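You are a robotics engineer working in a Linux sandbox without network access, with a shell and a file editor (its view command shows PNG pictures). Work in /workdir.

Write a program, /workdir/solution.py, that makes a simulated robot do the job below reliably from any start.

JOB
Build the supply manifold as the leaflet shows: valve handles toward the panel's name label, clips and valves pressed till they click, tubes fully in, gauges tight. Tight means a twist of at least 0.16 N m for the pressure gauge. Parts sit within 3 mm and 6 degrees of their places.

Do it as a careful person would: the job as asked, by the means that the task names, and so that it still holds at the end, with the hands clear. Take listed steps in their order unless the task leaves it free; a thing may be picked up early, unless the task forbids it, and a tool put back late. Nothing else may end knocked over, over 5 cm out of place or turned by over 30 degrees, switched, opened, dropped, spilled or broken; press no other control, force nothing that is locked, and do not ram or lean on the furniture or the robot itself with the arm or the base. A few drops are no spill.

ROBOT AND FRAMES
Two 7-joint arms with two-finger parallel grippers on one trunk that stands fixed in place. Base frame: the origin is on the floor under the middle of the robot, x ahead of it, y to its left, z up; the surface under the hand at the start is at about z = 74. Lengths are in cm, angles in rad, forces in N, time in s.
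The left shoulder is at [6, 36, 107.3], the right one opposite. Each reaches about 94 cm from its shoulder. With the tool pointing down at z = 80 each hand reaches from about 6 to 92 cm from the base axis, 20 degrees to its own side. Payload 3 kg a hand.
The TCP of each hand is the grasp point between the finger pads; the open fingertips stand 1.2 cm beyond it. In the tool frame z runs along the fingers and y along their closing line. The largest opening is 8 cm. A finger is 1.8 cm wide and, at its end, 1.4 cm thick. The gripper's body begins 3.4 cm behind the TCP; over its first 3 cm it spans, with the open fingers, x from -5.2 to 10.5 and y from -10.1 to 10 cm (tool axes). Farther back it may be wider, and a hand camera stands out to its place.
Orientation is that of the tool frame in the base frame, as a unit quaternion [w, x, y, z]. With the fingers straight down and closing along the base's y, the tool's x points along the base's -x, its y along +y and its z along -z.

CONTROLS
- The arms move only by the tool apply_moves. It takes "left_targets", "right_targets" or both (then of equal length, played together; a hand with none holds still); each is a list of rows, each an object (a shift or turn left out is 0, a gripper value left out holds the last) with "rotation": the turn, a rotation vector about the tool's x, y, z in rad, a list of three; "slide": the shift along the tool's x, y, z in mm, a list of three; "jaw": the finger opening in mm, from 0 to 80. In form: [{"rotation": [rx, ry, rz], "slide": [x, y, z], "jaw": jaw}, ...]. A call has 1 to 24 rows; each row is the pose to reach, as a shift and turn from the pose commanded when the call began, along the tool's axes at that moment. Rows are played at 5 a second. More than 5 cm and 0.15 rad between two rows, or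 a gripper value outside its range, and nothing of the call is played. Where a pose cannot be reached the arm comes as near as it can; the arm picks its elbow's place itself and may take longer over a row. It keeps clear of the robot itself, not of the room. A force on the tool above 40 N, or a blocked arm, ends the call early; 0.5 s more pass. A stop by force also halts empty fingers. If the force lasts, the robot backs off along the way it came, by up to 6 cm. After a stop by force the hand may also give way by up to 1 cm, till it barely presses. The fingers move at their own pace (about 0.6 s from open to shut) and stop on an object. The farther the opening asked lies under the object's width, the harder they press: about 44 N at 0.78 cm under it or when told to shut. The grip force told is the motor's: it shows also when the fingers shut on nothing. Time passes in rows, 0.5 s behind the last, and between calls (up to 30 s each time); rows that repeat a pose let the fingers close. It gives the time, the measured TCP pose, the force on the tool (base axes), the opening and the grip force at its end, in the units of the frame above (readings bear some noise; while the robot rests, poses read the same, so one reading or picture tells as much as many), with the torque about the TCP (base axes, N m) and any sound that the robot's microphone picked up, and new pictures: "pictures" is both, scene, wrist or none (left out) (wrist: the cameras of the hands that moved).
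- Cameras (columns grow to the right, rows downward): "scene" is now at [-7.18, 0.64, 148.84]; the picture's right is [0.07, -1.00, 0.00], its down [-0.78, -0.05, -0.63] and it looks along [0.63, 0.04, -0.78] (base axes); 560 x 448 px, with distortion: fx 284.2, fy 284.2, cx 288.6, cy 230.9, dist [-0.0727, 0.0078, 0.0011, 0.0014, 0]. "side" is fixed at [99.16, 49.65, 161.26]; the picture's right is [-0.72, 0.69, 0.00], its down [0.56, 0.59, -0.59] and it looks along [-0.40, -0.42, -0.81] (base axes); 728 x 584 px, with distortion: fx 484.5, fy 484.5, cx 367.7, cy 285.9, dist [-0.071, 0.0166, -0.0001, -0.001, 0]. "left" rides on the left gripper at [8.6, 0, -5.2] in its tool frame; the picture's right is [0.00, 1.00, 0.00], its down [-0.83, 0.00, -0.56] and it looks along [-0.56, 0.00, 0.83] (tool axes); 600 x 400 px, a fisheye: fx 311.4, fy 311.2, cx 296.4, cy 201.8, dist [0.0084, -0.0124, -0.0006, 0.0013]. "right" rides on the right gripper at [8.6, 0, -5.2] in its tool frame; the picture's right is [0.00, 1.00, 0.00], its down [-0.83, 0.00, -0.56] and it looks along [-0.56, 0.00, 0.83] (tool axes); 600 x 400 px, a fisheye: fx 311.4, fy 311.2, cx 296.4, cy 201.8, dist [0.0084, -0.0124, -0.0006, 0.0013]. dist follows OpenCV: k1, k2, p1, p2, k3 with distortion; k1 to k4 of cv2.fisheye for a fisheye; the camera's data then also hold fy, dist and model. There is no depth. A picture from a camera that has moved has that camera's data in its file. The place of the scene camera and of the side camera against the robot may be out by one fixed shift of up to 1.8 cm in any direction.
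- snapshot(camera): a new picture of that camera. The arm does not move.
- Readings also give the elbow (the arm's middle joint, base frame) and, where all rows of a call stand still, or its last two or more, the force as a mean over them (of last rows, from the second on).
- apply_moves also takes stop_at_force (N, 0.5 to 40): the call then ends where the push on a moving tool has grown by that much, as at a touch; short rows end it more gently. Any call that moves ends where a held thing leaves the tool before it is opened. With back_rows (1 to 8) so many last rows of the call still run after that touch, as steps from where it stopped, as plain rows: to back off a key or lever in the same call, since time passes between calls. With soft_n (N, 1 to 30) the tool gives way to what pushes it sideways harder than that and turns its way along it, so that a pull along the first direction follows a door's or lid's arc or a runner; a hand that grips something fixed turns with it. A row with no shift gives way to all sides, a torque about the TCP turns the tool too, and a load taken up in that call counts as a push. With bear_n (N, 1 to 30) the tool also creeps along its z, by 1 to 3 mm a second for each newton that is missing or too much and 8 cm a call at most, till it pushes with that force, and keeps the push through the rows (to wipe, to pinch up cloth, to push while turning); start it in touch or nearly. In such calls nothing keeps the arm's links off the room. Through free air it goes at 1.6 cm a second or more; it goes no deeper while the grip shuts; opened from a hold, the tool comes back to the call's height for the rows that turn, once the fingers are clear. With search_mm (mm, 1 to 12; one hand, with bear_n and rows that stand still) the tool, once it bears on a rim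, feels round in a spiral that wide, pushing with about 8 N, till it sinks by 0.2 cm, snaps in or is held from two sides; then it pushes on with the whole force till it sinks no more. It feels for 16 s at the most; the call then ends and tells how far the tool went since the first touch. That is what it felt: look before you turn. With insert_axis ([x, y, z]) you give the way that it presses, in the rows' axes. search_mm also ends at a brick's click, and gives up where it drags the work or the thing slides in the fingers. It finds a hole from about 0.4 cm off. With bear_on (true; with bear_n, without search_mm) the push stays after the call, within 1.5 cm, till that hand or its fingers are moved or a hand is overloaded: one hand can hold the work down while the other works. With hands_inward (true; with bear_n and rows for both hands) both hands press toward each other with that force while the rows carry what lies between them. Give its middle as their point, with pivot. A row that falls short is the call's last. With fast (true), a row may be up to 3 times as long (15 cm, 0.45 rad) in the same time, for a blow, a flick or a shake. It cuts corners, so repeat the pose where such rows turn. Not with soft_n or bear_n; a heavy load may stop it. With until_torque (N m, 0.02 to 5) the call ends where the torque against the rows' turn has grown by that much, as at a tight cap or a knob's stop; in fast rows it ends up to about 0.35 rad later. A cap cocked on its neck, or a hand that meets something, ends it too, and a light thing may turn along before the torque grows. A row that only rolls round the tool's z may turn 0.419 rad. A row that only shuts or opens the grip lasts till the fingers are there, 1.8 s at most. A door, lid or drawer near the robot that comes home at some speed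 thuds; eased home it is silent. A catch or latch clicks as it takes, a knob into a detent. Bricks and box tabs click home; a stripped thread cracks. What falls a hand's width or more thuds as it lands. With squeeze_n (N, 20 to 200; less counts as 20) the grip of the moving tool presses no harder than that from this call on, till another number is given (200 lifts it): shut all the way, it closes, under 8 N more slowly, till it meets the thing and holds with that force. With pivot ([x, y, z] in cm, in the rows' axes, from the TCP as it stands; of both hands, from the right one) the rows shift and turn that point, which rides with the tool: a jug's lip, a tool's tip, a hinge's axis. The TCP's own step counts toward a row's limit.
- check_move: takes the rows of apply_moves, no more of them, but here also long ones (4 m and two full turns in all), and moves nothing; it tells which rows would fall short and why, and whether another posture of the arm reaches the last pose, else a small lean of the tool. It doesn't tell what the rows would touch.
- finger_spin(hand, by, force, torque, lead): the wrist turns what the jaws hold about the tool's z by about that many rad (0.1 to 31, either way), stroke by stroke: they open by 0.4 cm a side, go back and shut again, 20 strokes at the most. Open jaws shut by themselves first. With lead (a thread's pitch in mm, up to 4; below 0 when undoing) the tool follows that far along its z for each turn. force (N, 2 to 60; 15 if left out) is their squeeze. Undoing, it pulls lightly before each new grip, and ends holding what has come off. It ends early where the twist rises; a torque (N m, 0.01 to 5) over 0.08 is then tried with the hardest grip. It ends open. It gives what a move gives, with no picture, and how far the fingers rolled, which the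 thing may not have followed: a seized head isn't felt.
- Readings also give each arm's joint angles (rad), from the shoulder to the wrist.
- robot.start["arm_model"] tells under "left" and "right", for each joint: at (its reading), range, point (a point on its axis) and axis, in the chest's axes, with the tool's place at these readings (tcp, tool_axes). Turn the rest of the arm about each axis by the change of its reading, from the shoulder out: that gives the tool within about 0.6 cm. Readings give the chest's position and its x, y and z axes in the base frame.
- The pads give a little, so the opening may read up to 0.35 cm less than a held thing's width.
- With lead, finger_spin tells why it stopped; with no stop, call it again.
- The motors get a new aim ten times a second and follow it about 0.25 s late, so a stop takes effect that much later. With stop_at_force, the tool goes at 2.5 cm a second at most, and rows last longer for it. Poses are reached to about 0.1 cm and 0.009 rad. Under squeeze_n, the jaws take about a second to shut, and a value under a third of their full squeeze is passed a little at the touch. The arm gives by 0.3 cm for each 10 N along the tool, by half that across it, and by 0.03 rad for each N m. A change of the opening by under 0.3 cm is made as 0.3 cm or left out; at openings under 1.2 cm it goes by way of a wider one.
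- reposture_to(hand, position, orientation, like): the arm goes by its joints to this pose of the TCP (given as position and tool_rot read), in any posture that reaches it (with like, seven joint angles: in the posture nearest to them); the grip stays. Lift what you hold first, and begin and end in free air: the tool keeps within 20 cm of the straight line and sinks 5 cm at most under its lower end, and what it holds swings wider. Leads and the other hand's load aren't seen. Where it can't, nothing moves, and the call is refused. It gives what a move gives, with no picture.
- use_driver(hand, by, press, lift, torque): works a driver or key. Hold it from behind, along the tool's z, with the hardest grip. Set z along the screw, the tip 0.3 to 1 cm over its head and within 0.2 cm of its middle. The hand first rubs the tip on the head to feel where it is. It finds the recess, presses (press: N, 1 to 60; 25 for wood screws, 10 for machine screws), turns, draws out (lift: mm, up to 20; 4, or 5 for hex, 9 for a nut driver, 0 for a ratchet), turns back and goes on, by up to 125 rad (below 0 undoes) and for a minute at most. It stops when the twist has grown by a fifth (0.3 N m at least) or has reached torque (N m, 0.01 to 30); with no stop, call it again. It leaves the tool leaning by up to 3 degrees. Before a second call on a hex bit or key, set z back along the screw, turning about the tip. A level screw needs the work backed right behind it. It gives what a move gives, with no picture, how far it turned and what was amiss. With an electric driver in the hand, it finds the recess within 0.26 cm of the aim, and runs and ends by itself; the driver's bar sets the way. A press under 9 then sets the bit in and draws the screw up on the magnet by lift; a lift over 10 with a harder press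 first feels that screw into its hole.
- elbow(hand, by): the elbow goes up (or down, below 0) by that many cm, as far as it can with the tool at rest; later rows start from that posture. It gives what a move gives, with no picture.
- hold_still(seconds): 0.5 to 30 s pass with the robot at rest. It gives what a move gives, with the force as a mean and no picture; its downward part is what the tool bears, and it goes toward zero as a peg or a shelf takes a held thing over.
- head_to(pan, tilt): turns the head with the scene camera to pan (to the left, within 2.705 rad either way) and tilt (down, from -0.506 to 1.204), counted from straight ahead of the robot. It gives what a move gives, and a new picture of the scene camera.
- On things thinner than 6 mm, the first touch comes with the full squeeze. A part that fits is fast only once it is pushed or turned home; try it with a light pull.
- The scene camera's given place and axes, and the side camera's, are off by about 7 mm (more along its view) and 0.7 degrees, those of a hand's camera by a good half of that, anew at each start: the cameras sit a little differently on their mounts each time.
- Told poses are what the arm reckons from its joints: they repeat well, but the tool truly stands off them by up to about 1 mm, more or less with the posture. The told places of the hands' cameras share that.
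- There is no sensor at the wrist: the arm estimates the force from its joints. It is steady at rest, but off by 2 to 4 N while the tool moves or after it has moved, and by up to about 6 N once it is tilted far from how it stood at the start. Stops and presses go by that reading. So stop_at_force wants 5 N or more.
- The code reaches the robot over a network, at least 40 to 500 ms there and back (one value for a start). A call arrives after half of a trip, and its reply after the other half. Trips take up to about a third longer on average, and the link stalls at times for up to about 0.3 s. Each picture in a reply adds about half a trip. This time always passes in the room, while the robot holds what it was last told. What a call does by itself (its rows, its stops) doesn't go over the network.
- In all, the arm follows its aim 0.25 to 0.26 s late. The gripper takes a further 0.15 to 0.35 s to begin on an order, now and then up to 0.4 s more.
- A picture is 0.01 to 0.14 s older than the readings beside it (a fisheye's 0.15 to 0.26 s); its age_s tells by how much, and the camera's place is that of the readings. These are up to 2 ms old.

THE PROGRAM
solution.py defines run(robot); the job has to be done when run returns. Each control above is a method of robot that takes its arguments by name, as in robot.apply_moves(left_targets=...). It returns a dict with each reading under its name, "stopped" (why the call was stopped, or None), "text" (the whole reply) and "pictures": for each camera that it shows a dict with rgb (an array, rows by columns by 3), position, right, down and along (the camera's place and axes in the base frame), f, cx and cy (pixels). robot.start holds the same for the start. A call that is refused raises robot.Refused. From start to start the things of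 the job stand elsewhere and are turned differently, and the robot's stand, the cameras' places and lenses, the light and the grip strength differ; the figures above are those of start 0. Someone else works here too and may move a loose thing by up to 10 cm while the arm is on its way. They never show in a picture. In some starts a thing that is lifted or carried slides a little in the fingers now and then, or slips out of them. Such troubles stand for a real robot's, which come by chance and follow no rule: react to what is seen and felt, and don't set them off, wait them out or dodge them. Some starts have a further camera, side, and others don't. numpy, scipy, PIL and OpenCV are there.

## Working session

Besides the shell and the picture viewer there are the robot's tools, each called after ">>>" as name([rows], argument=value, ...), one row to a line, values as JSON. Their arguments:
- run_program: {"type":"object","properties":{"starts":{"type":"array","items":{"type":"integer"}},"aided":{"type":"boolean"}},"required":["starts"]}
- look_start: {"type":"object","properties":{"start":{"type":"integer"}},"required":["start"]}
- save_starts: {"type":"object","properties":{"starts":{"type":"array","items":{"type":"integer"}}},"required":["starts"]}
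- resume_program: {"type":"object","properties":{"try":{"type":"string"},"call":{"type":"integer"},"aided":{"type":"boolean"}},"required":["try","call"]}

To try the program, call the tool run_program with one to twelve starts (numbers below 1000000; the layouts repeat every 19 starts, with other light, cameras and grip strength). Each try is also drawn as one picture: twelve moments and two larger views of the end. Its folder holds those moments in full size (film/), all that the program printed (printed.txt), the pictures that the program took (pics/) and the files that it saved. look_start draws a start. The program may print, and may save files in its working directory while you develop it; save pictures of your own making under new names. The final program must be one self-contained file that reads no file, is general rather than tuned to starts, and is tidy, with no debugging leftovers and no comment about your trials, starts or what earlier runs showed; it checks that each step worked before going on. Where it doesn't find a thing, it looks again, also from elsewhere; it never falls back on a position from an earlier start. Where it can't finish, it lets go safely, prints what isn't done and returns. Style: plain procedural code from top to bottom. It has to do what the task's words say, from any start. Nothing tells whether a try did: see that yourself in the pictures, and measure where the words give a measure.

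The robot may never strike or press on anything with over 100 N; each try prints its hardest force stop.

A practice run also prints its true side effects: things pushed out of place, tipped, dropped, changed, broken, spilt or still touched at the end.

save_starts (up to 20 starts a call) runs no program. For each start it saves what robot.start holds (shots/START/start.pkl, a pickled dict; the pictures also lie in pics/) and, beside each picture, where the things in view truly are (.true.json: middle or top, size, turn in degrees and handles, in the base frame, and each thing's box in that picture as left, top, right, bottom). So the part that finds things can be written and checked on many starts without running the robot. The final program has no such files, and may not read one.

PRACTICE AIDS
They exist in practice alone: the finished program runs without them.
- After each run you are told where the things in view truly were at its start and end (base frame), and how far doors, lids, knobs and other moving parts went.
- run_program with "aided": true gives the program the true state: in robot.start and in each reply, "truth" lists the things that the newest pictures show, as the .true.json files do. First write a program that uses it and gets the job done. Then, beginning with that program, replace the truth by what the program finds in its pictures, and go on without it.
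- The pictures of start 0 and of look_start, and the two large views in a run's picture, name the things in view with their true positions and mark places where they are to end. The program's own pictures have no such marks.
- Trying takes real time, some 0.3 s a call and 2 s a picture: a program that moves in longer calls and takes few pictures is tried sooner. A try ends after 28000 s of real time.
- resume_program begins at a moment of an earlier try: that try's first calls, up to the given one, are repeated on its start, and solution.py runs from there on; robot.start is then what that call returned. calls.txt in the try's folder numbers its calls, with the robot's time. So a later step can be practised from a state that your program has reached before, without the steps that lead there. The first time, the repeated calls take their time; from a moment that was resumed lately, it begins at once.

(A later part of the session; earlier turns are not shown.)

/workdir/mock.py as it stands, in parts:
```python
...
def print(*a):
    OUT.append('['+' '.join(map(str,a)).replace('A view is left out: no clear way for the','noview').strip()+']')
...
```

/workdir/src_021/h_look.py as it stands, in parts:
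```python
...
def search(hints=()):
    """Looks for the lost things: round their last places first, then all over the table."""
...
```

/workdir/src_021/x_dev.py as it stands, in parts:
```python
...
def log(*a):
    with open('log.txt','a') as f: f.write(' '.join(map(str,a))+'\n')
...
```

```bash
cd /workdir && cat mock.py && cat allmock.sh && cat build.py && cat src/x_dev.py
```

```text
"""kinematic mock of the robot: runs the whole job with perception stubbed. python3 mock.py layouts..."""
import sys,os,time,glob,pickle,builtins
for _f in sorted(glob.glob('/workdir/src/[a-w]_*.py')): exec(compile(open(_f).read(),_f,'exec'))
import json
from PIL import Image
RUNS={**{n:f'013_start{n}' for n in (3,7,8)},**{n:f'014_start{n}' for n in (0,1,2,4,5,6,9,10,11,12,13,14)},**{n:f'015_start{n}' for n in (15,16,17,18)}}
RNG=np.random.default_rng(int(os.environ.get("SEED",0))); V=os.environ.get('V')
np.set_printoptions(linewidth=220,suppress=True,legacy='1.25')
class Mock:
    Refused=RuntimeError
    def __init__(s,start):
        s.start=start; s.q={a:np.array(start[a+'_joint angles']) for a in ARMS}; s.o={a:8.0 for a in ARMS}; s.t=0; s.calls=0; s.rep=0; s.big=0; s.wall=99; s.apart=99; s.room=9
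    def reply(s,stopped=None):
        s.calls+=1; r=dict(stopped=stopped,text='',clock=s.t)
        for a in ARMS:
            T=forward(a,s.q[a][None])[0][0]; x,y,z,w=Rotation.from_matrix(T[:3,:3]).as_quat()
            r.update({a+'_position':T[:3,3],a+'_tool_rot':[w,x,y,z],a+'_joint angles':s.q[a],a+'_opening':s.o[a],a+'_wrist_force':np.zeros(3)})
        return r
    def apply_moves(s,**k):
        a='left' if 'left_targets' in k else 'right'; rows=k[a+'_targets']; assert 1<=len(rows)<=24,len(rows)
        T=tool_pose(a); P=np.array([T@moved(spin(r['rotation']),np.array(r['slide'])/10) for r in rows])
        d,g=gap(np.concatenate([T[None],P[:-1]]),P); assert d.max()<5 and g.max()<0.15,(d.max(),g.max())
        tr,room=follow(a,s.q[a],P[None]); s.q[a]=track(a,tr[:,-1],P[-1:],2)[0][0]; s.t+=0.2*len(rows)+0.7
        s.wall=min(s.wall,(state.left-link_balls(a,tr[0])[...,1]-LINK_RADII).min()); s.apart=min(s.apart,arms_apart(a,tr[0],s.q[OTHER[a]][None]).min()); s.room=min(s.room,room[0])
        if room[0]<0: print('   OUT OF RANGE',a,np.round(s.q[a],2),np.round(P[-1][:3,3]))
        if 'jaw' in rows[-1] and not (a in state.holds and rows[-1]['jaw']==0): s.o[a]=rows[-1]['jaw']/10
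        return s.reply()
    def reposture_to(s,hand,position,orientation,like): s.big+=np.abs(s.q[hand]-like).max()>0.45; s.q[hand]=np.array(like); s.rep+=1; s.t+=1.5; return s.reply()
    def finger_spin(s,**k): s.o[k['hand']]=6.4; return s.reply('twist')
def look(arm): return None
def check_surroundings(*a): pass
def fit_held(*a): pass
def fit_seat(*a): pass
def astray(*a): return []
def handle_offset(*a): return 0
def shut_on(arm,thing,width): state.robot.o[arm]=width; state.reply=state.robot.reply()
def press(*a): state.clicks+=1
def sits_on_seat(t,*a): t.support=1; return True
def search(*a):
    print('   search'); state.things+=state.lost; state.lost=[]
_plan=next_pick
def next_pick(step):
    p=_plan(step); t=p.thing; lean=math.degrees(math.acos(np.clip(-(t.pose@p.grasp)[2,2],-1,1)))
    if p.cost>5: OUT.append(f"{t.kind[0]}{p.arm[0].upper()}{p.cost:.0f}/{lean:.0f}"+(f"h{p.way.room:.1f}" if p.way else '')+('' if p.mounting else f">({p.goal[0,3]:.0f},{p.goal[1,3]:.0f})"))
    return p
def print(*a):
    OUT.append('['+' '.join(map(str,a)).replace('A view is left out: no clear way for the','noview').strip()+']')
_failure=failure
def failure(arm,where,message):
    if V:
        import traceback
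        maps=obstacles(); angles,room=posture(arm,where[None]); P=builtins.print
        P('  FAIL',message,[f.name for f in traceback.extract_stack()[-5:-1]],'from',np.round(tool_pose(arm)[:3,3]),np.round(joints(arm),2),'to',np.round(where[:3,3]),np.round(angles[0],2),np.round(room,2),'holds',list(state.holds),'other',np.round(tool_pose(OTHER[arm])[:3,3]))
        pts=carried_points(arm); why=[]
        for route in ROUTES[:2]:
          why.append('|')
          for w in list(route(arm,where,angles[0]))[:14]:
            fine=paced(w.path,1.2); lifting=np.min([norm(fine[:,:2,3]-end[:2,3])+gap(fine,end)[1]*10 for end in w.path[[0,-1]]],0); L=links_room(maps,arm,w.trail)
            why.append('H'*int(not (room_around(maps,fine,pts)>=np.minimum(lifting-0.2,2)).all())+'L'*int(L.min()<min(0,L[0]-.3))+'O'*int(not clear_of_other(arm,w,joints(OTHER[arm]))))
        P('     ',' '.join(why),'goal apart',arms_apart(arm,angles,joints(OTHER[arm])[None]).round(1),'hands',distance_to(carried_solids(OTHER[arm],tool_pose(OTHER[arm])),place(where,pts)).min().round(1),'room',room_around(maps,np.array([tool_pose(arm),where]),pts))
    return _failure(arm,where,message)
def world(n):
    st=pickle.load(open(f'shots/{n}/start.pkl','rb')); robot=Mock(st); 
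    state.reply=st; state.model={a:read_arm_model(a) for a in ARMS}; robot.start=dict(st,**robot.reply())
    begin(robot)
    for arm in ARMS: glide(arm, moved(tool_pose(arm), Z * max(0, 108 - tool_pose(arm)[2, 3])), 4.0, 8)
    for arm in ARMS: retire(arm)
    f=sorted(glob.glob(f'/workdir/runs/{RUNS[n]}/pics/*_scene.png'))[-1]; d=json.load(open(f[:-4]+'.json')); d['rgb']=np.array(Image.open(f).convert('RGB'))
    v=new_view('scene',d,None); state.gain['scene']=white_balance([v.rgb]); read_colours(v); find_table(v); state.things=find_leaflet(v); lay_ground(UNSEEN,2.0)
    if not os.environ.get('NOTOUR'): OUT.append(f'views {len(tour())}')
    nud,th,state.mount=pickle.load(open(f'det/{n}.pkl','rb')); state.things=[new_thing(*t[:3]) for t in th]
    lay_ground(TABLE,0.4); mark_pegs(); state.panel=[t for t in state.things if t.kind=='panel'][0]
    for t in state.things:
        if t.kind in PARTS: t.pose=resting_prior(t)[1]
        if t.kind in REVERSIBLE and (t.pose[2,2]<-0.5 or abs(t.pose[2,2])<0.5 and RNG.random()<0.5): t.pose=t.pose@FLIP
    state.steps=leaflet_steps()
if __name__=='__main__':
    for n in map(int,sys.argv[1:]):
        OUT=[]; t0=time.time(); RNG=np.random.default_rng(n+100*int(os.environ.get('SEED',0))); world(n); r=state.robot
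        for i,step in enumerate(state.steps):
            if not accomplish(step): OUT.append(f'FAILED {i}'); break
        for a in ARMS: travel(a,rest_pose(a))
        builtins.print(n,f'{time.time()-t0:.0f}s t{r.t:.0f} rep{r.rep}/{r.big} wall{r.wall:.1f} ap{r.apart:.1f} room{r.room:.2f}',' '.join(OUT),flush=True)
export OMP_NUM_THREADS=1 OPENBLAS_NUM_THREADS=1; (python3 mock.py 0 1 2 3 4 5 6 7 8 9 > a.txt 2>&1 & python3 mock.py 10 11 12 13 14 15 16 17 18 >b.txt 2>&1; wait); cat a.txt b.txt | sed 's/Setback: //g; s/no clear way for the/noway/g'
"""python3 build.py [--final] [--order 0,1,2] [--resume RUN CALL] [--extra file] [--quiet]"""
import sys,glob,base64
a=sys.argv[1:]
s='\n\n\n'.join(open(f).read().strip() for f in sorted(glob.glob('/workdir/src/[a-w]_*.py')))+'\n'
if '--final' not in a:
    s+=open('/workdir/src/x_dev.py').read()
    s+=f"\nORDER={eval('['+a[a.index('--order')+1]+']') if '--order' in a else None}\nOVERLAYS={'--quiet' not in a}\nRESUME=None\n"
    if '--resume' in a:
        run,call=a[a.index('--resume')+1:][:2]
        s+=f"RESUME={base64.b64encode(open(f'/workdir/runs/{run}/state{int(call):04d}.pkl','rb').read())!r}\nRESUME_CALL={int(call)}\n"
    if '--extra' in a: s+=open(a[a.index('--extra')+1]).read()
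open('/workdir/solution.py','w').write(s); compile(s,'solution.py','exec'); print(len(s.split('\n')),'lines')


# ---- dev helpers
import pickle, time, traceback, os, resource
DEV = SimpleNamespace(calls=0, views=[], truth=None)
def true_error(t,axes=np.eye(3)):
    if not DEV.truth: return ''
    c=place(t.pose,[{'panel':(0,0,3.35),'header':(0,0,1.15),'valve':(0,-0.65,0)}.get(t.kind,(0,0,0))])[0]
    L=[x for x in DEV.truth if t.kind in x['name'] and norm(c-x['centre'])<5]
    if not L: return ' T?'
    x=min(L,key=lambda x:norm(c-x['centre'])); yaw=math.degrees(math.atan2(t.pose[1,0],t.pose[0,0])); tilt=math.degrees(math.acos(np.clip(t.pose[2,2],-1,1)))
    return f" T[err {np.round((c-x['centre'])@axes,2)} dyaw {(yaw-x['yaw']+180)%360-180:.0f} tilt {tilt:.0f}/{x['tilt']} z {x['centre'][2]}]"
def log(*a):
    with open('log.txt','a') as f: f.write(' '.join(map(str,a))+'\n')
def sp(T):
    return f"{np.round(T[:3,3],2)} r{np.round(np.degrees(turn_vector(T)),1)}"
class Counted:
    def __init__(s,r): s.r=r
    def __getattr__(s,k):
        v=getattr(s.r,k)
        if k in ('start','Refused'): return v
        def f(**a):
            DEV.calls+=1
            r=v(**a)
            if k=='snapshot': DEV.truth=r.get('truth')
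            return r
        return f
_command=command
def command(control,**a):
    r=_command(control,**a)
    arms=[k for k in ARMS if k+'_targets' in a or a.get('hand')==k]
    extra=[l for l in r['text'].split('\n') if not any(l.startswith(k) for k in ('left_','right_','clock','chest','head','left joints allow','right joints allow','stops so far','hardest press'))]
    opts={k:(np.round(v,2).tolist() if isinstance(v,list) else v) for k,v in a.items() if 'targets' not in k and k!='hand'}
    for arm in arms or ['left']:
        rows=a.get(arm+'_targets')
        last='' if not rows else f"{len(rows)}r {np.round(rows[-1]['slide'],1)} {np.round(norm(np.array(rows[-1]['rotation'])),2)} j{np.round(rows[-1].get('jaw',-1))}"
        log(f"  #{DEV.calls} {r['clock']:.1f} {control[:5]} {arm[0]} {last} {opts or ''} -> p={r[arm+'_position']} F={r.get(arm+'_mean force',r[arm+'_wrist_force'])} M={r[arm+'_wrist_torque']} o={opening(arm)} g={r[arm+'_gripper_force']} q={np.round(joints(arm),2).tolist()} ap={arms_apart(arm,joints(arm)[None],joints(OTHER[arm])[None])[0]:.0f} | {' / '.join(extra)}")
    return r
def light(things): return [{k:v for k,v in vars(t).items() if k not in ('solids','size','spacing','rims','dense','points')} for t in things]
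_look=look
def look(arm):
    v=_look(arm); v.n=DEV.calls+1
    log(f"  #{DEV.calls} look {arm} pic {v.n}")
    with open('views.pkl','ab') as f:
        pickle.dump(dict(n=v.n,arm=arm,hands=v.hands,loads=[([t is l for t in state.things].index(True),s) for l,s in v.loads],things=light(state.things),mount=dict(state.mount),
          truth=DEV.truth,tool={a:tool_pose(a) for a in ARMS},holds={a:([t is h.thing for t in state.things].index(True),h.grasp,h.width) for a,h in state.holds.items()}),f)
    return v
_refine=refine
def refine(views,things,*a,**k):
    found=_refine(views,things,*a,**k)
    if len(views)<=2 and OVERLAYS:
        for e in found:
            im=np.sqrt(2.0*e.view.light).clip(0,255).astype(np.uint8); im=cv2.resize(im,None,fx=2,fy=2,interpolation=cv2.INTER_CUBIC)
            c,r=project(e.view,e.points)
            for x,y,o,q in zip(c,r,e.offsets,e.clear):
                col=(255,0,255) if q<0.15 else (0,255,0) if abs(o)<0.8 else (255,255,0) if o>0 else (0,255,255)
                cv2.circle(im,(int(((x+0.5)*2-0.5)*16),int(((y+0.5)*2-0.5)*16)),20,col,-1,cv2.LINE_AA,4)
            cv2.imwrite(f"o{e.view.n:04d}_{things[0].kind if len(things)==1 else 'all'}.jpg",im[...,::-1])
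    return found
def traced(name,after=None,before=None):
    inner=globals()[name]
    def outer(*a,**k):
        b=before(*a,**k) if before else None
        try: r=inner(*a,**k)
        except Setback as e:
            log(f'!! {name}: {e}'); raise
        if after: log(f'{name}:',after(b,r,*a,**k))
        return r
    globals()[name]=outer
traced('fit_held',lambda b,r,arm,views:f"{state.holds[arm].thing.kind} sup {state.holds[arm].thing.support:.2f} moved in tool {sp(inverse(state.holds[arm].grasp)@b)} now {sp(state.holds[arm].thing.pose)}{' DOUBT'*bool(state.holds[arm].doubtful)}{true_error(state.holds[arm].thing,tool_pose(arm)[:3,:3])}",lambda arm,views:state.holds[arm].grasp)
traced('fit_panel',lambda b,r,*a:f"sup {state.panel.support:.2f}/{state.panel.border:.0f} moved {sp(inverse(b)@state.panel.pose)}",lambda *a:state.panel.pose)
traced('astray',lambda b,r,views,things,upd=():' '.join(f"{t.kind[0]}{getattr(t,'support',-1):.2f}/{getattr(t,'border',0):.0f}" for t in things if best_views(views,t,1))+' | '+' '.join(sp(moved(t.pose@inverse(pose(rotation=p[:3,:3])),-p[:3,3])) for t,p in zip(upd,b) if t)+f' GONE {[(t.kind,np.round(t.pose[:3,3],1)) for t in r]}'*bool(r),lambda views,things,upd=():[t.pose if t else None for t in upd])
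traced('plan_step',lambda b,p,c,seat:f"{time.process_time()-b:.1f}s cost {p.cost:.1f}"+(f" {p.thing.kind} at {sp(p.thing.pose)} {p.arm} w{p.width:.2f} grasp {sp(p.grasp)} lean {np.degrees(np.arccos(np.clip(-(p.thing.pose@p.grasp)[2,2],-1,1))):.0f} way {p.way and (sp(p.way.grasp),round(float(p.way.room),1))} mounting {p.mounting} goal {sp(p.goal)}" if np.isfinite(p.cost) else ''),lambda *a:time.process_time())
traced('mount',lambda b,r,arm,step:f"DONE {step.kind} off seat {sp(inverse(seat_of(step))@step.part.pose)} in panel {sp(inverse(state.panel.pose)@step.part.pose)} t={state.reply['clock']}")
traced('sits_on_seat',lambda b,r,t,step,views:f"{r} sup {t.support:.2f}/{t.border:.0f} off {sp(inverse(seat_of(step))@t.pose)}{true_error(t)} panel{true_error(state.panel)}")
traced('handle_offset',lambda b,r,views,t:f"{r:.3f} views {[v.n for v in views]} {true_error(t)}")
traced('tighten',lambda b,r,*a:(r,state.reply['stopped'])); traced('push_in'); traced('side_views',lambda b,r,*a:len(r)); traced('tell_ends'); traced('next_pick'); traced('bring_within_grasp'); traced('get_rid_of_load',lambda *a:'DONE')
traced('hand_over',lambda *a:'DONE',lambda giver,way:log('handover',giver,sp(way.meeting),'take',sp(way.grasp),way.width,way.room))
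traced('inspect',lambda *a:[i for i,s in enumerate(state.steps) if not s.part],lambda:checkpoint())
traced('search',lambda *a:f'lacking {lacking()}')
traced('set_down',lambda *a:'DONE'); traced('pick',lambda *a:'DONE'); traced('line_up',lambda *a:'DONE'); traced('travel')
traced('survey',lambda *a:f'cpu {time.process_time():.0f} lacking {lacking()}\n'+'\n'.join(f"   {t.kind} {t.colour} {sp(t.pose)} {getattr(t,'support',0):.2f}" for t in state.things)+f"\n mounts {[sp(m) for m in state.mount.values()]}")
def checkpoint():
    d={k:v for k,v in vars(state).items() if k not in ('robot','reply','things','panel','steps','holds','lost','model','ground')}
    idx=lambda t:None if t is None else [t is o for o in state.things].index(True)
    d.update(things=light(state.things),panel=idx(state.panel),parts=[idx(s.part) for s in state.steps],ground=cv2.imencode('.png',np.round((state.ground-70)*100).astype(np.uint16))[1],
             holds={a:dict(vars(h),thing=idx(h.thing)) for a,h in state.holds.items()},model=state.model)
    pickle.dump(d,open(f'state{DEV.calls:04d}.pkl','wb')); log(f'== checkpoint {DEV.calls}')
def restore(d):
    vars(state).update(d); state.lost=[]; state.things=[]
    for t in d['things']:
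        n=new_thing(t['kind'],t['colour'],t['pose']); vars(n).update(t); state.things.append(n)
    state.panel=state.things[d['panel']]; state.steps=leaflet_steps()
    for s,i in zip(state.steps,d['parts']): s.part=None if i is None else state.things[i]
    state.holds={a:SimpleNamespace(**dict(h,thing=state.things[h['thing']])) for a,h in d['holds'].items()}
    state.ground=(cv2.imdecode(d['ground'],-1)/100+70).astype(np.float32)
traced('advance',None,lambda step:checkpoint())
def run(robot):
    np.set_printoptions(linewidth=250,suppress=True,legacy='1.25')
    robot=Counted(robot)
    try:
        if RESUME:
            import base64
            restore(pickle.loads(base64.b64decode(RESUME))); state.robot,state.reply=robot,robot.start; DEV.calls=RESUME_CALL
        else:
            begin(robot); prepare()
        dev_job()
        finish()
    except Exception: print(traceback.format_exc()); log(traceback.format_exc())
    print('clock',state.reply['clock'],'cpu',round(time.process_time()),'MB',resource.getrusage(0).ru_maxrss//1000)
def dev_job():
    if not ORDER: return work()
    for i in ORDER:
        if not state.steps[i].part and not accomplish(state.steps[i]): break
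```

```bash
cd /workdir && export OMP_NUM_THREADS=1 OPENBLAS_NUM_THREADS=1 && (NOTOUR=1 V=1 python3 mock.py 15 0 2 4 > a.txt 2>&1 & NOTOUR=1 V=1 python3 mock.py 12 5 7 10 > b.txt 2>&1; wait); cat a.txt b.txt | sed 's/Setback: //g; s/no clear way for the/noway/g' | cut -c1-420
```

```text
15 96s t920 rep22/6 wall6.0 ap4.8 room-1.00 cR8/1>(41,8) tL7/0>(58,4) vL7/15h2.5 vL7/45h3.8 vL10/32h2.4 vR8/5h3.5 vR12/1h2.7 [OUT OF RANGE right [ 0.01  0.08 -0.2   2.97  0.3   0.07 -2.15] [ 36. -44.  80.]] tR12/15>(42,8) vR10/29h1.4
  FAIL noway left hand ['next_pick', 'tell_ends', 'views_from', 'travel'] from [ 52.  22. 102.] [ 0.32 -0.14 -0.03  2.37 -0.    0.91  0.3 ] to [45. 46. 86.] [-0.39  0.06  0.    2.65  1.11  0.67  0.73] [0.39] holds [] other [65. -2. 89.]
      | HL HL HL HL HL HL HL HL HL HL HL HL HL HL | HL HL HL HL HL HL HL HL HL HL HL HL HL HL goal apart [36.9] hands 40.8 room [2.  0.6]
0 84s t1026 rep36/12 wall6.3 ap4.9 room0.04 hL10/15h2.4 vL6/2h2.9 vL6/16h2.2 tL10/15>(48,46) tR11/15>(48,-47) vL7/7h1.7 vL7/15h1.9 vR9/18h1.8 tR10/0>(48,22) tL11/0>(63,25) vL8/14h2.4
2 66s t756 rep18/3 wall4.9 ap4.7 room0.06 hL5/29 hR8/0 vL7/17h2.2 vL7/31h2.3 vL10/24h1.4 vL11/9h1.4
4 47s t884 rep23/12 wall8.6 ap4.8 room0.10 hR8/0 cR7/15>(57,-11) gR6/15>(57,-11) vL6/15h3.6 vL7/16h1.9 vL7/16h1.9 vL5/30 vR6/13h3.6
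12 121s t1131 rep34/9 wall7.8 ap5.6 room0.09 vR9/4>(52,19) gL5/0h2.4 vL6/7h2.5 vL6/18h2.7 tL10/0>(62,19) tR11/15>(52,-38) vL9/45>(46,24) vL6/16h1.9 vR7/11h2.1 tR11/0>(54,19) tR11/15>(68,19) vR13/6>(54,32) vL8/17h2.6
5 57s t811 rep23/10 wall6.2 ap3.5 room0.13 cR6/15 vL6/17h2.0 vL8/10h1.9 vL9/17h2.8 vR7/30h2.3 vR9/16h1.5
7 71s t944 rep30/14 wall3.0 ap4.2 room0.11 hL6/0>(55,-10) cL6/15>(54,-8) gL6/30h2.0 vL7/1h2.9 vL8/45>(54,-8) vR10/16h1.4 vR7/17h2.5 tR10/0>(55,12) vR10/11h1.4
  FAIL noway left hand ['next_pick', 'tell_ends', 'views_from', 'travel'] from [ 52.  22. 102.] [ 0.28 -0.14  0.02  2.37  0.    0.91  0.29] to [63. 49. 85.] [-0.37  0.59  0.    1.82  0.58  1.13  0.7 ] [1.14] holds [] other [ 37. -36. 110.]
      | L L L L L L L L L L L L L L | L L L L HL L L L L HL L L L L goal apart [47.4] hands 74.7 room [2. 2.]
10 81s t1004 rep33/7 wall6.4 ap3.6 room0.04 tL8/15>(47,41) gR5/0h1.9 vL6/15h2.1 vL6/3h2.5 vL6/3h3.6 vL7/1h2.8 vR8/3h2.6 tR11/0>(47,23) vL10/10h1.3
```

```bash
cd /workdir && for r in 408 417; do echo == $r; grep -v '^  #' runs/021_start$r/log.txt | grep -n -B9 -A1 'bring_within_grasp' | cut -c1-260 | head -60; done
```

```text
== 408
533-fit_held: tube sup 0.90 moved in tool [ 0.01 -0.01 -0.03] r[-0.4  0.2 -0. ] now [57.   12.97 82.68] r[  0.2   0.4 -50.4] T[err [-0.01 -0.03  0.02] dyaw 54 tilt 0/1 z 82.7]
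534-astray: t0.87/69 | [ 0.02 -0.01 -0.02] r[-0.   0.2 -0. ]
535-set_down: DONE
536-== checkpoint 987
537-plan_step: 5.6s cost 9.7 valve at [ 61.44 -42.96  76.14] r[ 64.  -70.3  58.6] right w5.92 grasp [ 0.7 -0.   0. ] r[ 69.3 -69.3 -69.3] lean 5 way ('[-0.34 -0.09  3.41] r[-19.6 148.9   5.3]', 1.3) mounting True goal [64.54 -4.18 83.36] r[ -0.    0.  -89.2]
538-astray: t0.68/54 v0.72/93 | [-0.01  0.    0.05] r[ 0.3  0.5 -0.1]
539-astray: t0.56/69 v0.68/135 | [-0.01 -0.01  0.08] r[-0.7 -1.6  0.7]
540-fit_held: valve sup 0.73 moved in tool [ 0.04  0.02 -0.13] r[-0.8  1.3 -0.5] now [ 61.37 -43.03  80.15] r[ 62.4 -70.5  61.5] T?
541-pick: DONE
542:!! bring_within_grasp: the valve is not gripped in a way that suits its place
543-!! advance: the valve is not gripped in a way that suits its place
544-== checkpoint 1000
545:!! bring_within_grasp: the valve is not gripped in a way that suits its place
546-!! advance: the valve is not gripped in a way that suits its place
== 417
435-plan_step: 13.8s cost 10.2 valve at [ 56.04 -32.25  76.22] r[ 77.2 -61.8  73.6] right w5.92 grasp [ 0.7 -0.   0. ] r[-69.3 -69.3  69.3] lean 3 way ('[-0.34 -0.09  3.41] r[-168.8  -22.2  -45.2]', 1.3) mounting True goal [47.14 -3.56 83.34] r[ 0.   0.  -7.7]
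436-astray: t0.87/45 t0.65/41 v0.84/92 | [ 0.07  0.1  -0.06] r[ 1.  -0.8  0. ]
437-astray: t0.96/28 t0.57/28 v0.90/134 | [ 0.03 -0.02  0.06] r[-0.1 -0.3  0.2]
438-fit_held: valve sup 0.86 moved in tool [-0.06  0.02  0.01] r[ 0.2 -0.2 -0.5] now [ 56.17 -32.05  80.27] r[ 77.4 -63.4  75.1] T?
439-pick: DONE
440-handover right [ 57.43 -12.21  94.77] r[-56.   36.2 -65.4] take [-0.25 -0.43  2.39] r[-128.7  -74.3  -53.3] 2.598755026585673 1.3358836
441-fit_held: valve sup 0.61 moved in tool [0.06 0.04 0.02] r[ 0.2 -0.4  0.7] now [ 57.4  -12.11  94.74] r[-56.2  36.9 -65.4] T?
442-fit_held: valve sup 0.48 moved in tool [ 0.15  0.01 -0.15] r[  3.  -16.4  -2. ] now [ 57.22 -11.81  95.31] r[-61.6  54.3 -63.8] DOUBT T?
443-hand_over: DONE
444:!! bring_within_grasp: the valve is not gripped in a way that suits its place
445-!! advance: the valve is not gripped in a way that suits its place
446-== checkpoint 793
447:!! bring_within_grasp: the valve is not gripped in a way that suits its place
448-!! advance: the valve is not gripped in a way that suits its place
449-== checkpoint 794
450:!! bring_within_grasp: the valve is not gripped in a way that suits its place
451-!! advance: the valve is not gripped in a way that suits its place
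```

```bash
cd /workdir && for d in runs/021_*; do echo "$d: $(cat $d/printed.txt | tr '\n' '|' | sed 's/Setback: //g' | cut -c1-500)"; done
```

```text
runs/021_start400: the clip does not click, so it has to be turned over|a gauge is no longer where it was|the valve does not click, so it has to be turned over|a tube is no longer where it was|The manifold is built.|clock 2253.3 cpu 138 MB 347|
runs/021_start402: the right hand did not get to its aim (stopped in row 4 (right hand): the held thing left the tool; the commanded pose is now the measured one)|The manifold is built.|clock 1531.1 cpu 109 MB 349|
runs/021_start405: a tube is no longer where it was|no clear way for the right hand|The manifold is built.|clock 1759.7 cpu 194 MB 347|
runs/021_start407: The manifold is built.|clock 1942.3 cpu 134 MB 351|
runs/021_start408: the right hand did not get to its aim (stopped in row 8 (right hand): the force on the tool changed by as much as was asked; the commanded pose now lies on the row's line, as far along as the tool got)|the left hand did not get to its aim (stopped in row 6 (left hand): the held thing left the tool; the commanded pose is now the measured one)|the valve does not click, so it has to be turned over|the right hand did not get to its aim (stopped in row 9 (right hand): the force on the tool changed by
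runs/021_start411: the right hand did not get to its aim (stopped in row 3 (right hand): the held thing left the tool; the commanded pose is now the measured one)|the right hand did not get to its aim (stopped in row 5 (right hand): the held thing left the tool; the commanded pose is now the measured one)|the right hand did not get to its aim (stopped in row 10 (right hand): the held thing left the tool; the commanded pose is now the measured one)|found no valve that can be taken|found no valve that can be taken|f
runs/021_start412: a gauge is no longer where it was|The manifold is built.|clock 1524.3 cpu 106 MB 349|
runs/021_start413: the right hand did not get to its aim (stopped in row 8 (right hand): the held thing left the tool; the commanded pose is now the measured one)|the right hand did not get to its aim (stopped in row 7 (right hand): the held thing left the tool; the commanded pose is now the measured one)|the left hand did not get to its aim (stopped in row 7 (left hand): the held thing left the tool; the commanded pose is now the measured one)|the right hand did not get to its aim (stopped in row 4 (right hand): 
runs/021_start414: no clear way for the right hand|the left hand did not get to its aim (stopped in row 5 (left hand): the held thing left the tool; the commanded pose is now the measured one)|the valve does not click, so it has to be turned over|the valve does not click, so it has to be turned over|no clear way for the right hand|no clear way for the right hand|no clear way for the right hand|no clear way for the right hand|no clear way for the right hand|no clear way for the right hand|no clear way for the right
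runs/021_start415: the right hand did not get to its aim (stopped in row 4 (right hand): the held thing left the tool; the commanded pose is now the measured one)|the right hand did not get to its aim (stopped in row 8 (right hand): the held thing left the tool; the commanded pose is now the measured one)|the left hand did not get to its aim (stopped in row 4 (left hand): the held thing left the tool; the commanded pose is now the measured one)|The manifold is built.|clock 1680.8 cpu 143 MB 349|
runs/021_start416: the valve does not click, so it has to be turned over|The manifold is built.|clock 1937.0 cpu 192 MB 342|
runs/021_start417: the clip does not click, so it has to be turned over|the valve does not click, so it has to be turned over|the valve is not gripped in a way that suits its place|the valve is not gripped in a way that suits its place|the valve is not gripped in a way that suits its place|The manifold is built.|clock 1834.6 cpu 177 MB 346|
```

```bash
cd /workdir && cat > slips.py <<'E'
import sys,glob,re
for d in sorted(glob.glob('/workdir/runs/'+sys.argv[1])):
    try: L=[l.rstrip() for l in open(d+'/log.txt') if not l.startswith('  #')]
    except: continue
    for i,l in enumerate(L):
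        if l.startswith('!! advance') and 'left the tool' in l:
            p=[x for x in L[:i] if x.startswith('plan_step')][-1]; n=[x for x in L[i:] if x.startswith('plan_step')][:1]; w=[x[3:].split(':')[0] for x in L[i-3:i] if x.startswith('!!')]
            f=lambda x:(re.search(r'cost (\S+)( (\w+) at (\[.*?\]))?',x).group(1,3,4))
            print(d[-12:],w,f(p),'->',[f(x) for x in n])
E
python3 slips.py '0[12]*'
```

```text
/016_start11 ['pick'] ('6.1', 'valve', '[55.77 34.77 76.31]') -> [('6.2', 'valve', '[55.71 34.89 76.26]')]
/016_start11 ['travel', 'hand_over'] ('6.2', 'valve', '[55.71 34.89 76.26]') -> [('6.7', 'valve', '[70.2  25.99 76.24]')]
019_start381 ['line_up', 'mount'] ('4.9', 'header', '[ 54.07 -42.93  76.41]') -> [('inf', None, None)]
019_start382 ['pick'] ('1.7', 'valve', '[ 55.56 -39.56  77.79]') -> [('1.7', 'valve', '[ 55.61 -39.64  77.84]')]
019_start383 ['pick'] ('1.6', 'valve', '[53.62 40.16 77.81]') -> [('11.3', 'tube', '[46.19 34.66 78.65]')]
019_start383 ['travel', 'line_up', 'mount'] ('1.1', 'tube', '[ 53.53 -24.    78.63]') -> [('1.4', 'tube', '[ 46.52 -24.06  78.64]')]
019_start384 ['travel', 'hand_over', 'bring_within_grasp'] ('6.6', 'valve', '[ 66.38 -13.84  75.69]') -> [('10.9', 'tube', '[ 69.86 -23.14  78.64]')]
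019_start384 ['travel', 'line_up', 'mount'] ('1.4', 'tube', '[ 55.86 -23.19  78.64]') -> [('1.4', 'tube', '[ 55.95 -23.28  78.63]')]
019_start384 ['pick'] ('1.4', 'tube', '[ 55.95 -23.28  78.63]') -> [('1.4', 'tube', '[ 55.91 -23.26  78.63]')]
019_start391 ['pick'] ('2.8', 'header', '[ 57.43 -42.66  76.39]') -> [('2.9', 'header', '[ 57.29 -42.27  76.37]')]
020_start388 ['pick'] ('2.3', 'clip', '[ 51.68 -32.22  75.48]') -> [('3.2', 'clip', '[ 51.62 -32.2   75.48]')]
020_start395 ['travel', 'line_up', 'mount'] ('1.6', 'gauge', '[ 64.89 -29.45  77.  ]') -> [('1.6', 'gauge', '[63.32 18.95 77.06]')]
020_start397 ['travel', 'line_up', 'mount'] ('2.1', 'clip', '[43.19 28.59 75.49]') -> [('2.5', 'clip', '[56.54 29.92 75.5 ]')]
021_start402 ['travel', 'line_up', 'mount'] ('1.3', 'clip', '[ 58.2  -17.45  75.47]') -> [('1.8', 'clip', '[ 65.75 -18.63  75.49]')]
021_start408 ['travel', 'line_up', 'mount'] ('1.2', 'tube', '[72.28 16.29 78.66]') -> [('6.1', 'tube', '[66.13 11.25 75.7 ]')]
021_start411 ['travel', 'line_up', 'mount'] ('2.2', 'header', '[ 62.   -36.76  76.39]') -> [('2.3', 'header', '[ 62.13 -36.51  76.37]')]
021_start411 ['travel', 'set_down'] ('10.0', 'valve', '[ 66.33 -42.16  75.36]') -> [('2.9', 'clip', '[ 50.53 -41.21  74.59]')]
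021_start411 ['travel', 'set_down'] ('8.8', 'valve', '[ 66.96 -14.73  75.71]') -> [('inf', None, None)]
021_start413 ['pick'] ('2.0', 'header', '[ 62.05 -51.87  76.38]') -> [('2.3', 'header', '[ 62.01 -51.87  76.36]')]
021_start413 ['pick'] ('2.3', 'header', '[ 62.01 -51.87  76.36]') -> [('4.5', 'header', '[ 61.95 -51.93  76.35]')]
021_start413 ['pick'] ('8.3', 'valve', '[69.83 12.03 76.23]') -> [('7.9', 'valve', '[69.52 10.89 76.19]')]
021_start413 ['travel', 'line_up', 'mount'] ('0.8', 'tube', '[ 58.55 -38.97  78.65]') -> [('0.8', 'tube', '[ 58.61 -39.    78.64]')]
021_start414 ['pick'] ('7.6', 'valve', '[39.33 33.08 76.14]') -> [('7.6', 'valve', '[39.11 32.43 76.13]')]
021_start415 ['pick'] ('6.8', 'valve', '[ 67.89 -23.02  76.19]') -> [('7.5', 'valve', '[ 56.37 -26.29  76.29]')]
021_start415 ['pick'] ('9.0', 'valve', '[ 67.86 -23.14  76.15]') -> [('10.7', 'tube', '[ 65.23 -18.82  78.64]')]
021_start415 ['travel', 'set_down'] ('10.7', 'tube', '[ 65.23 -18.82  78.64]') -> [('6.1', 'valve', '[ 69.01 -26.09  76.37]')]
```

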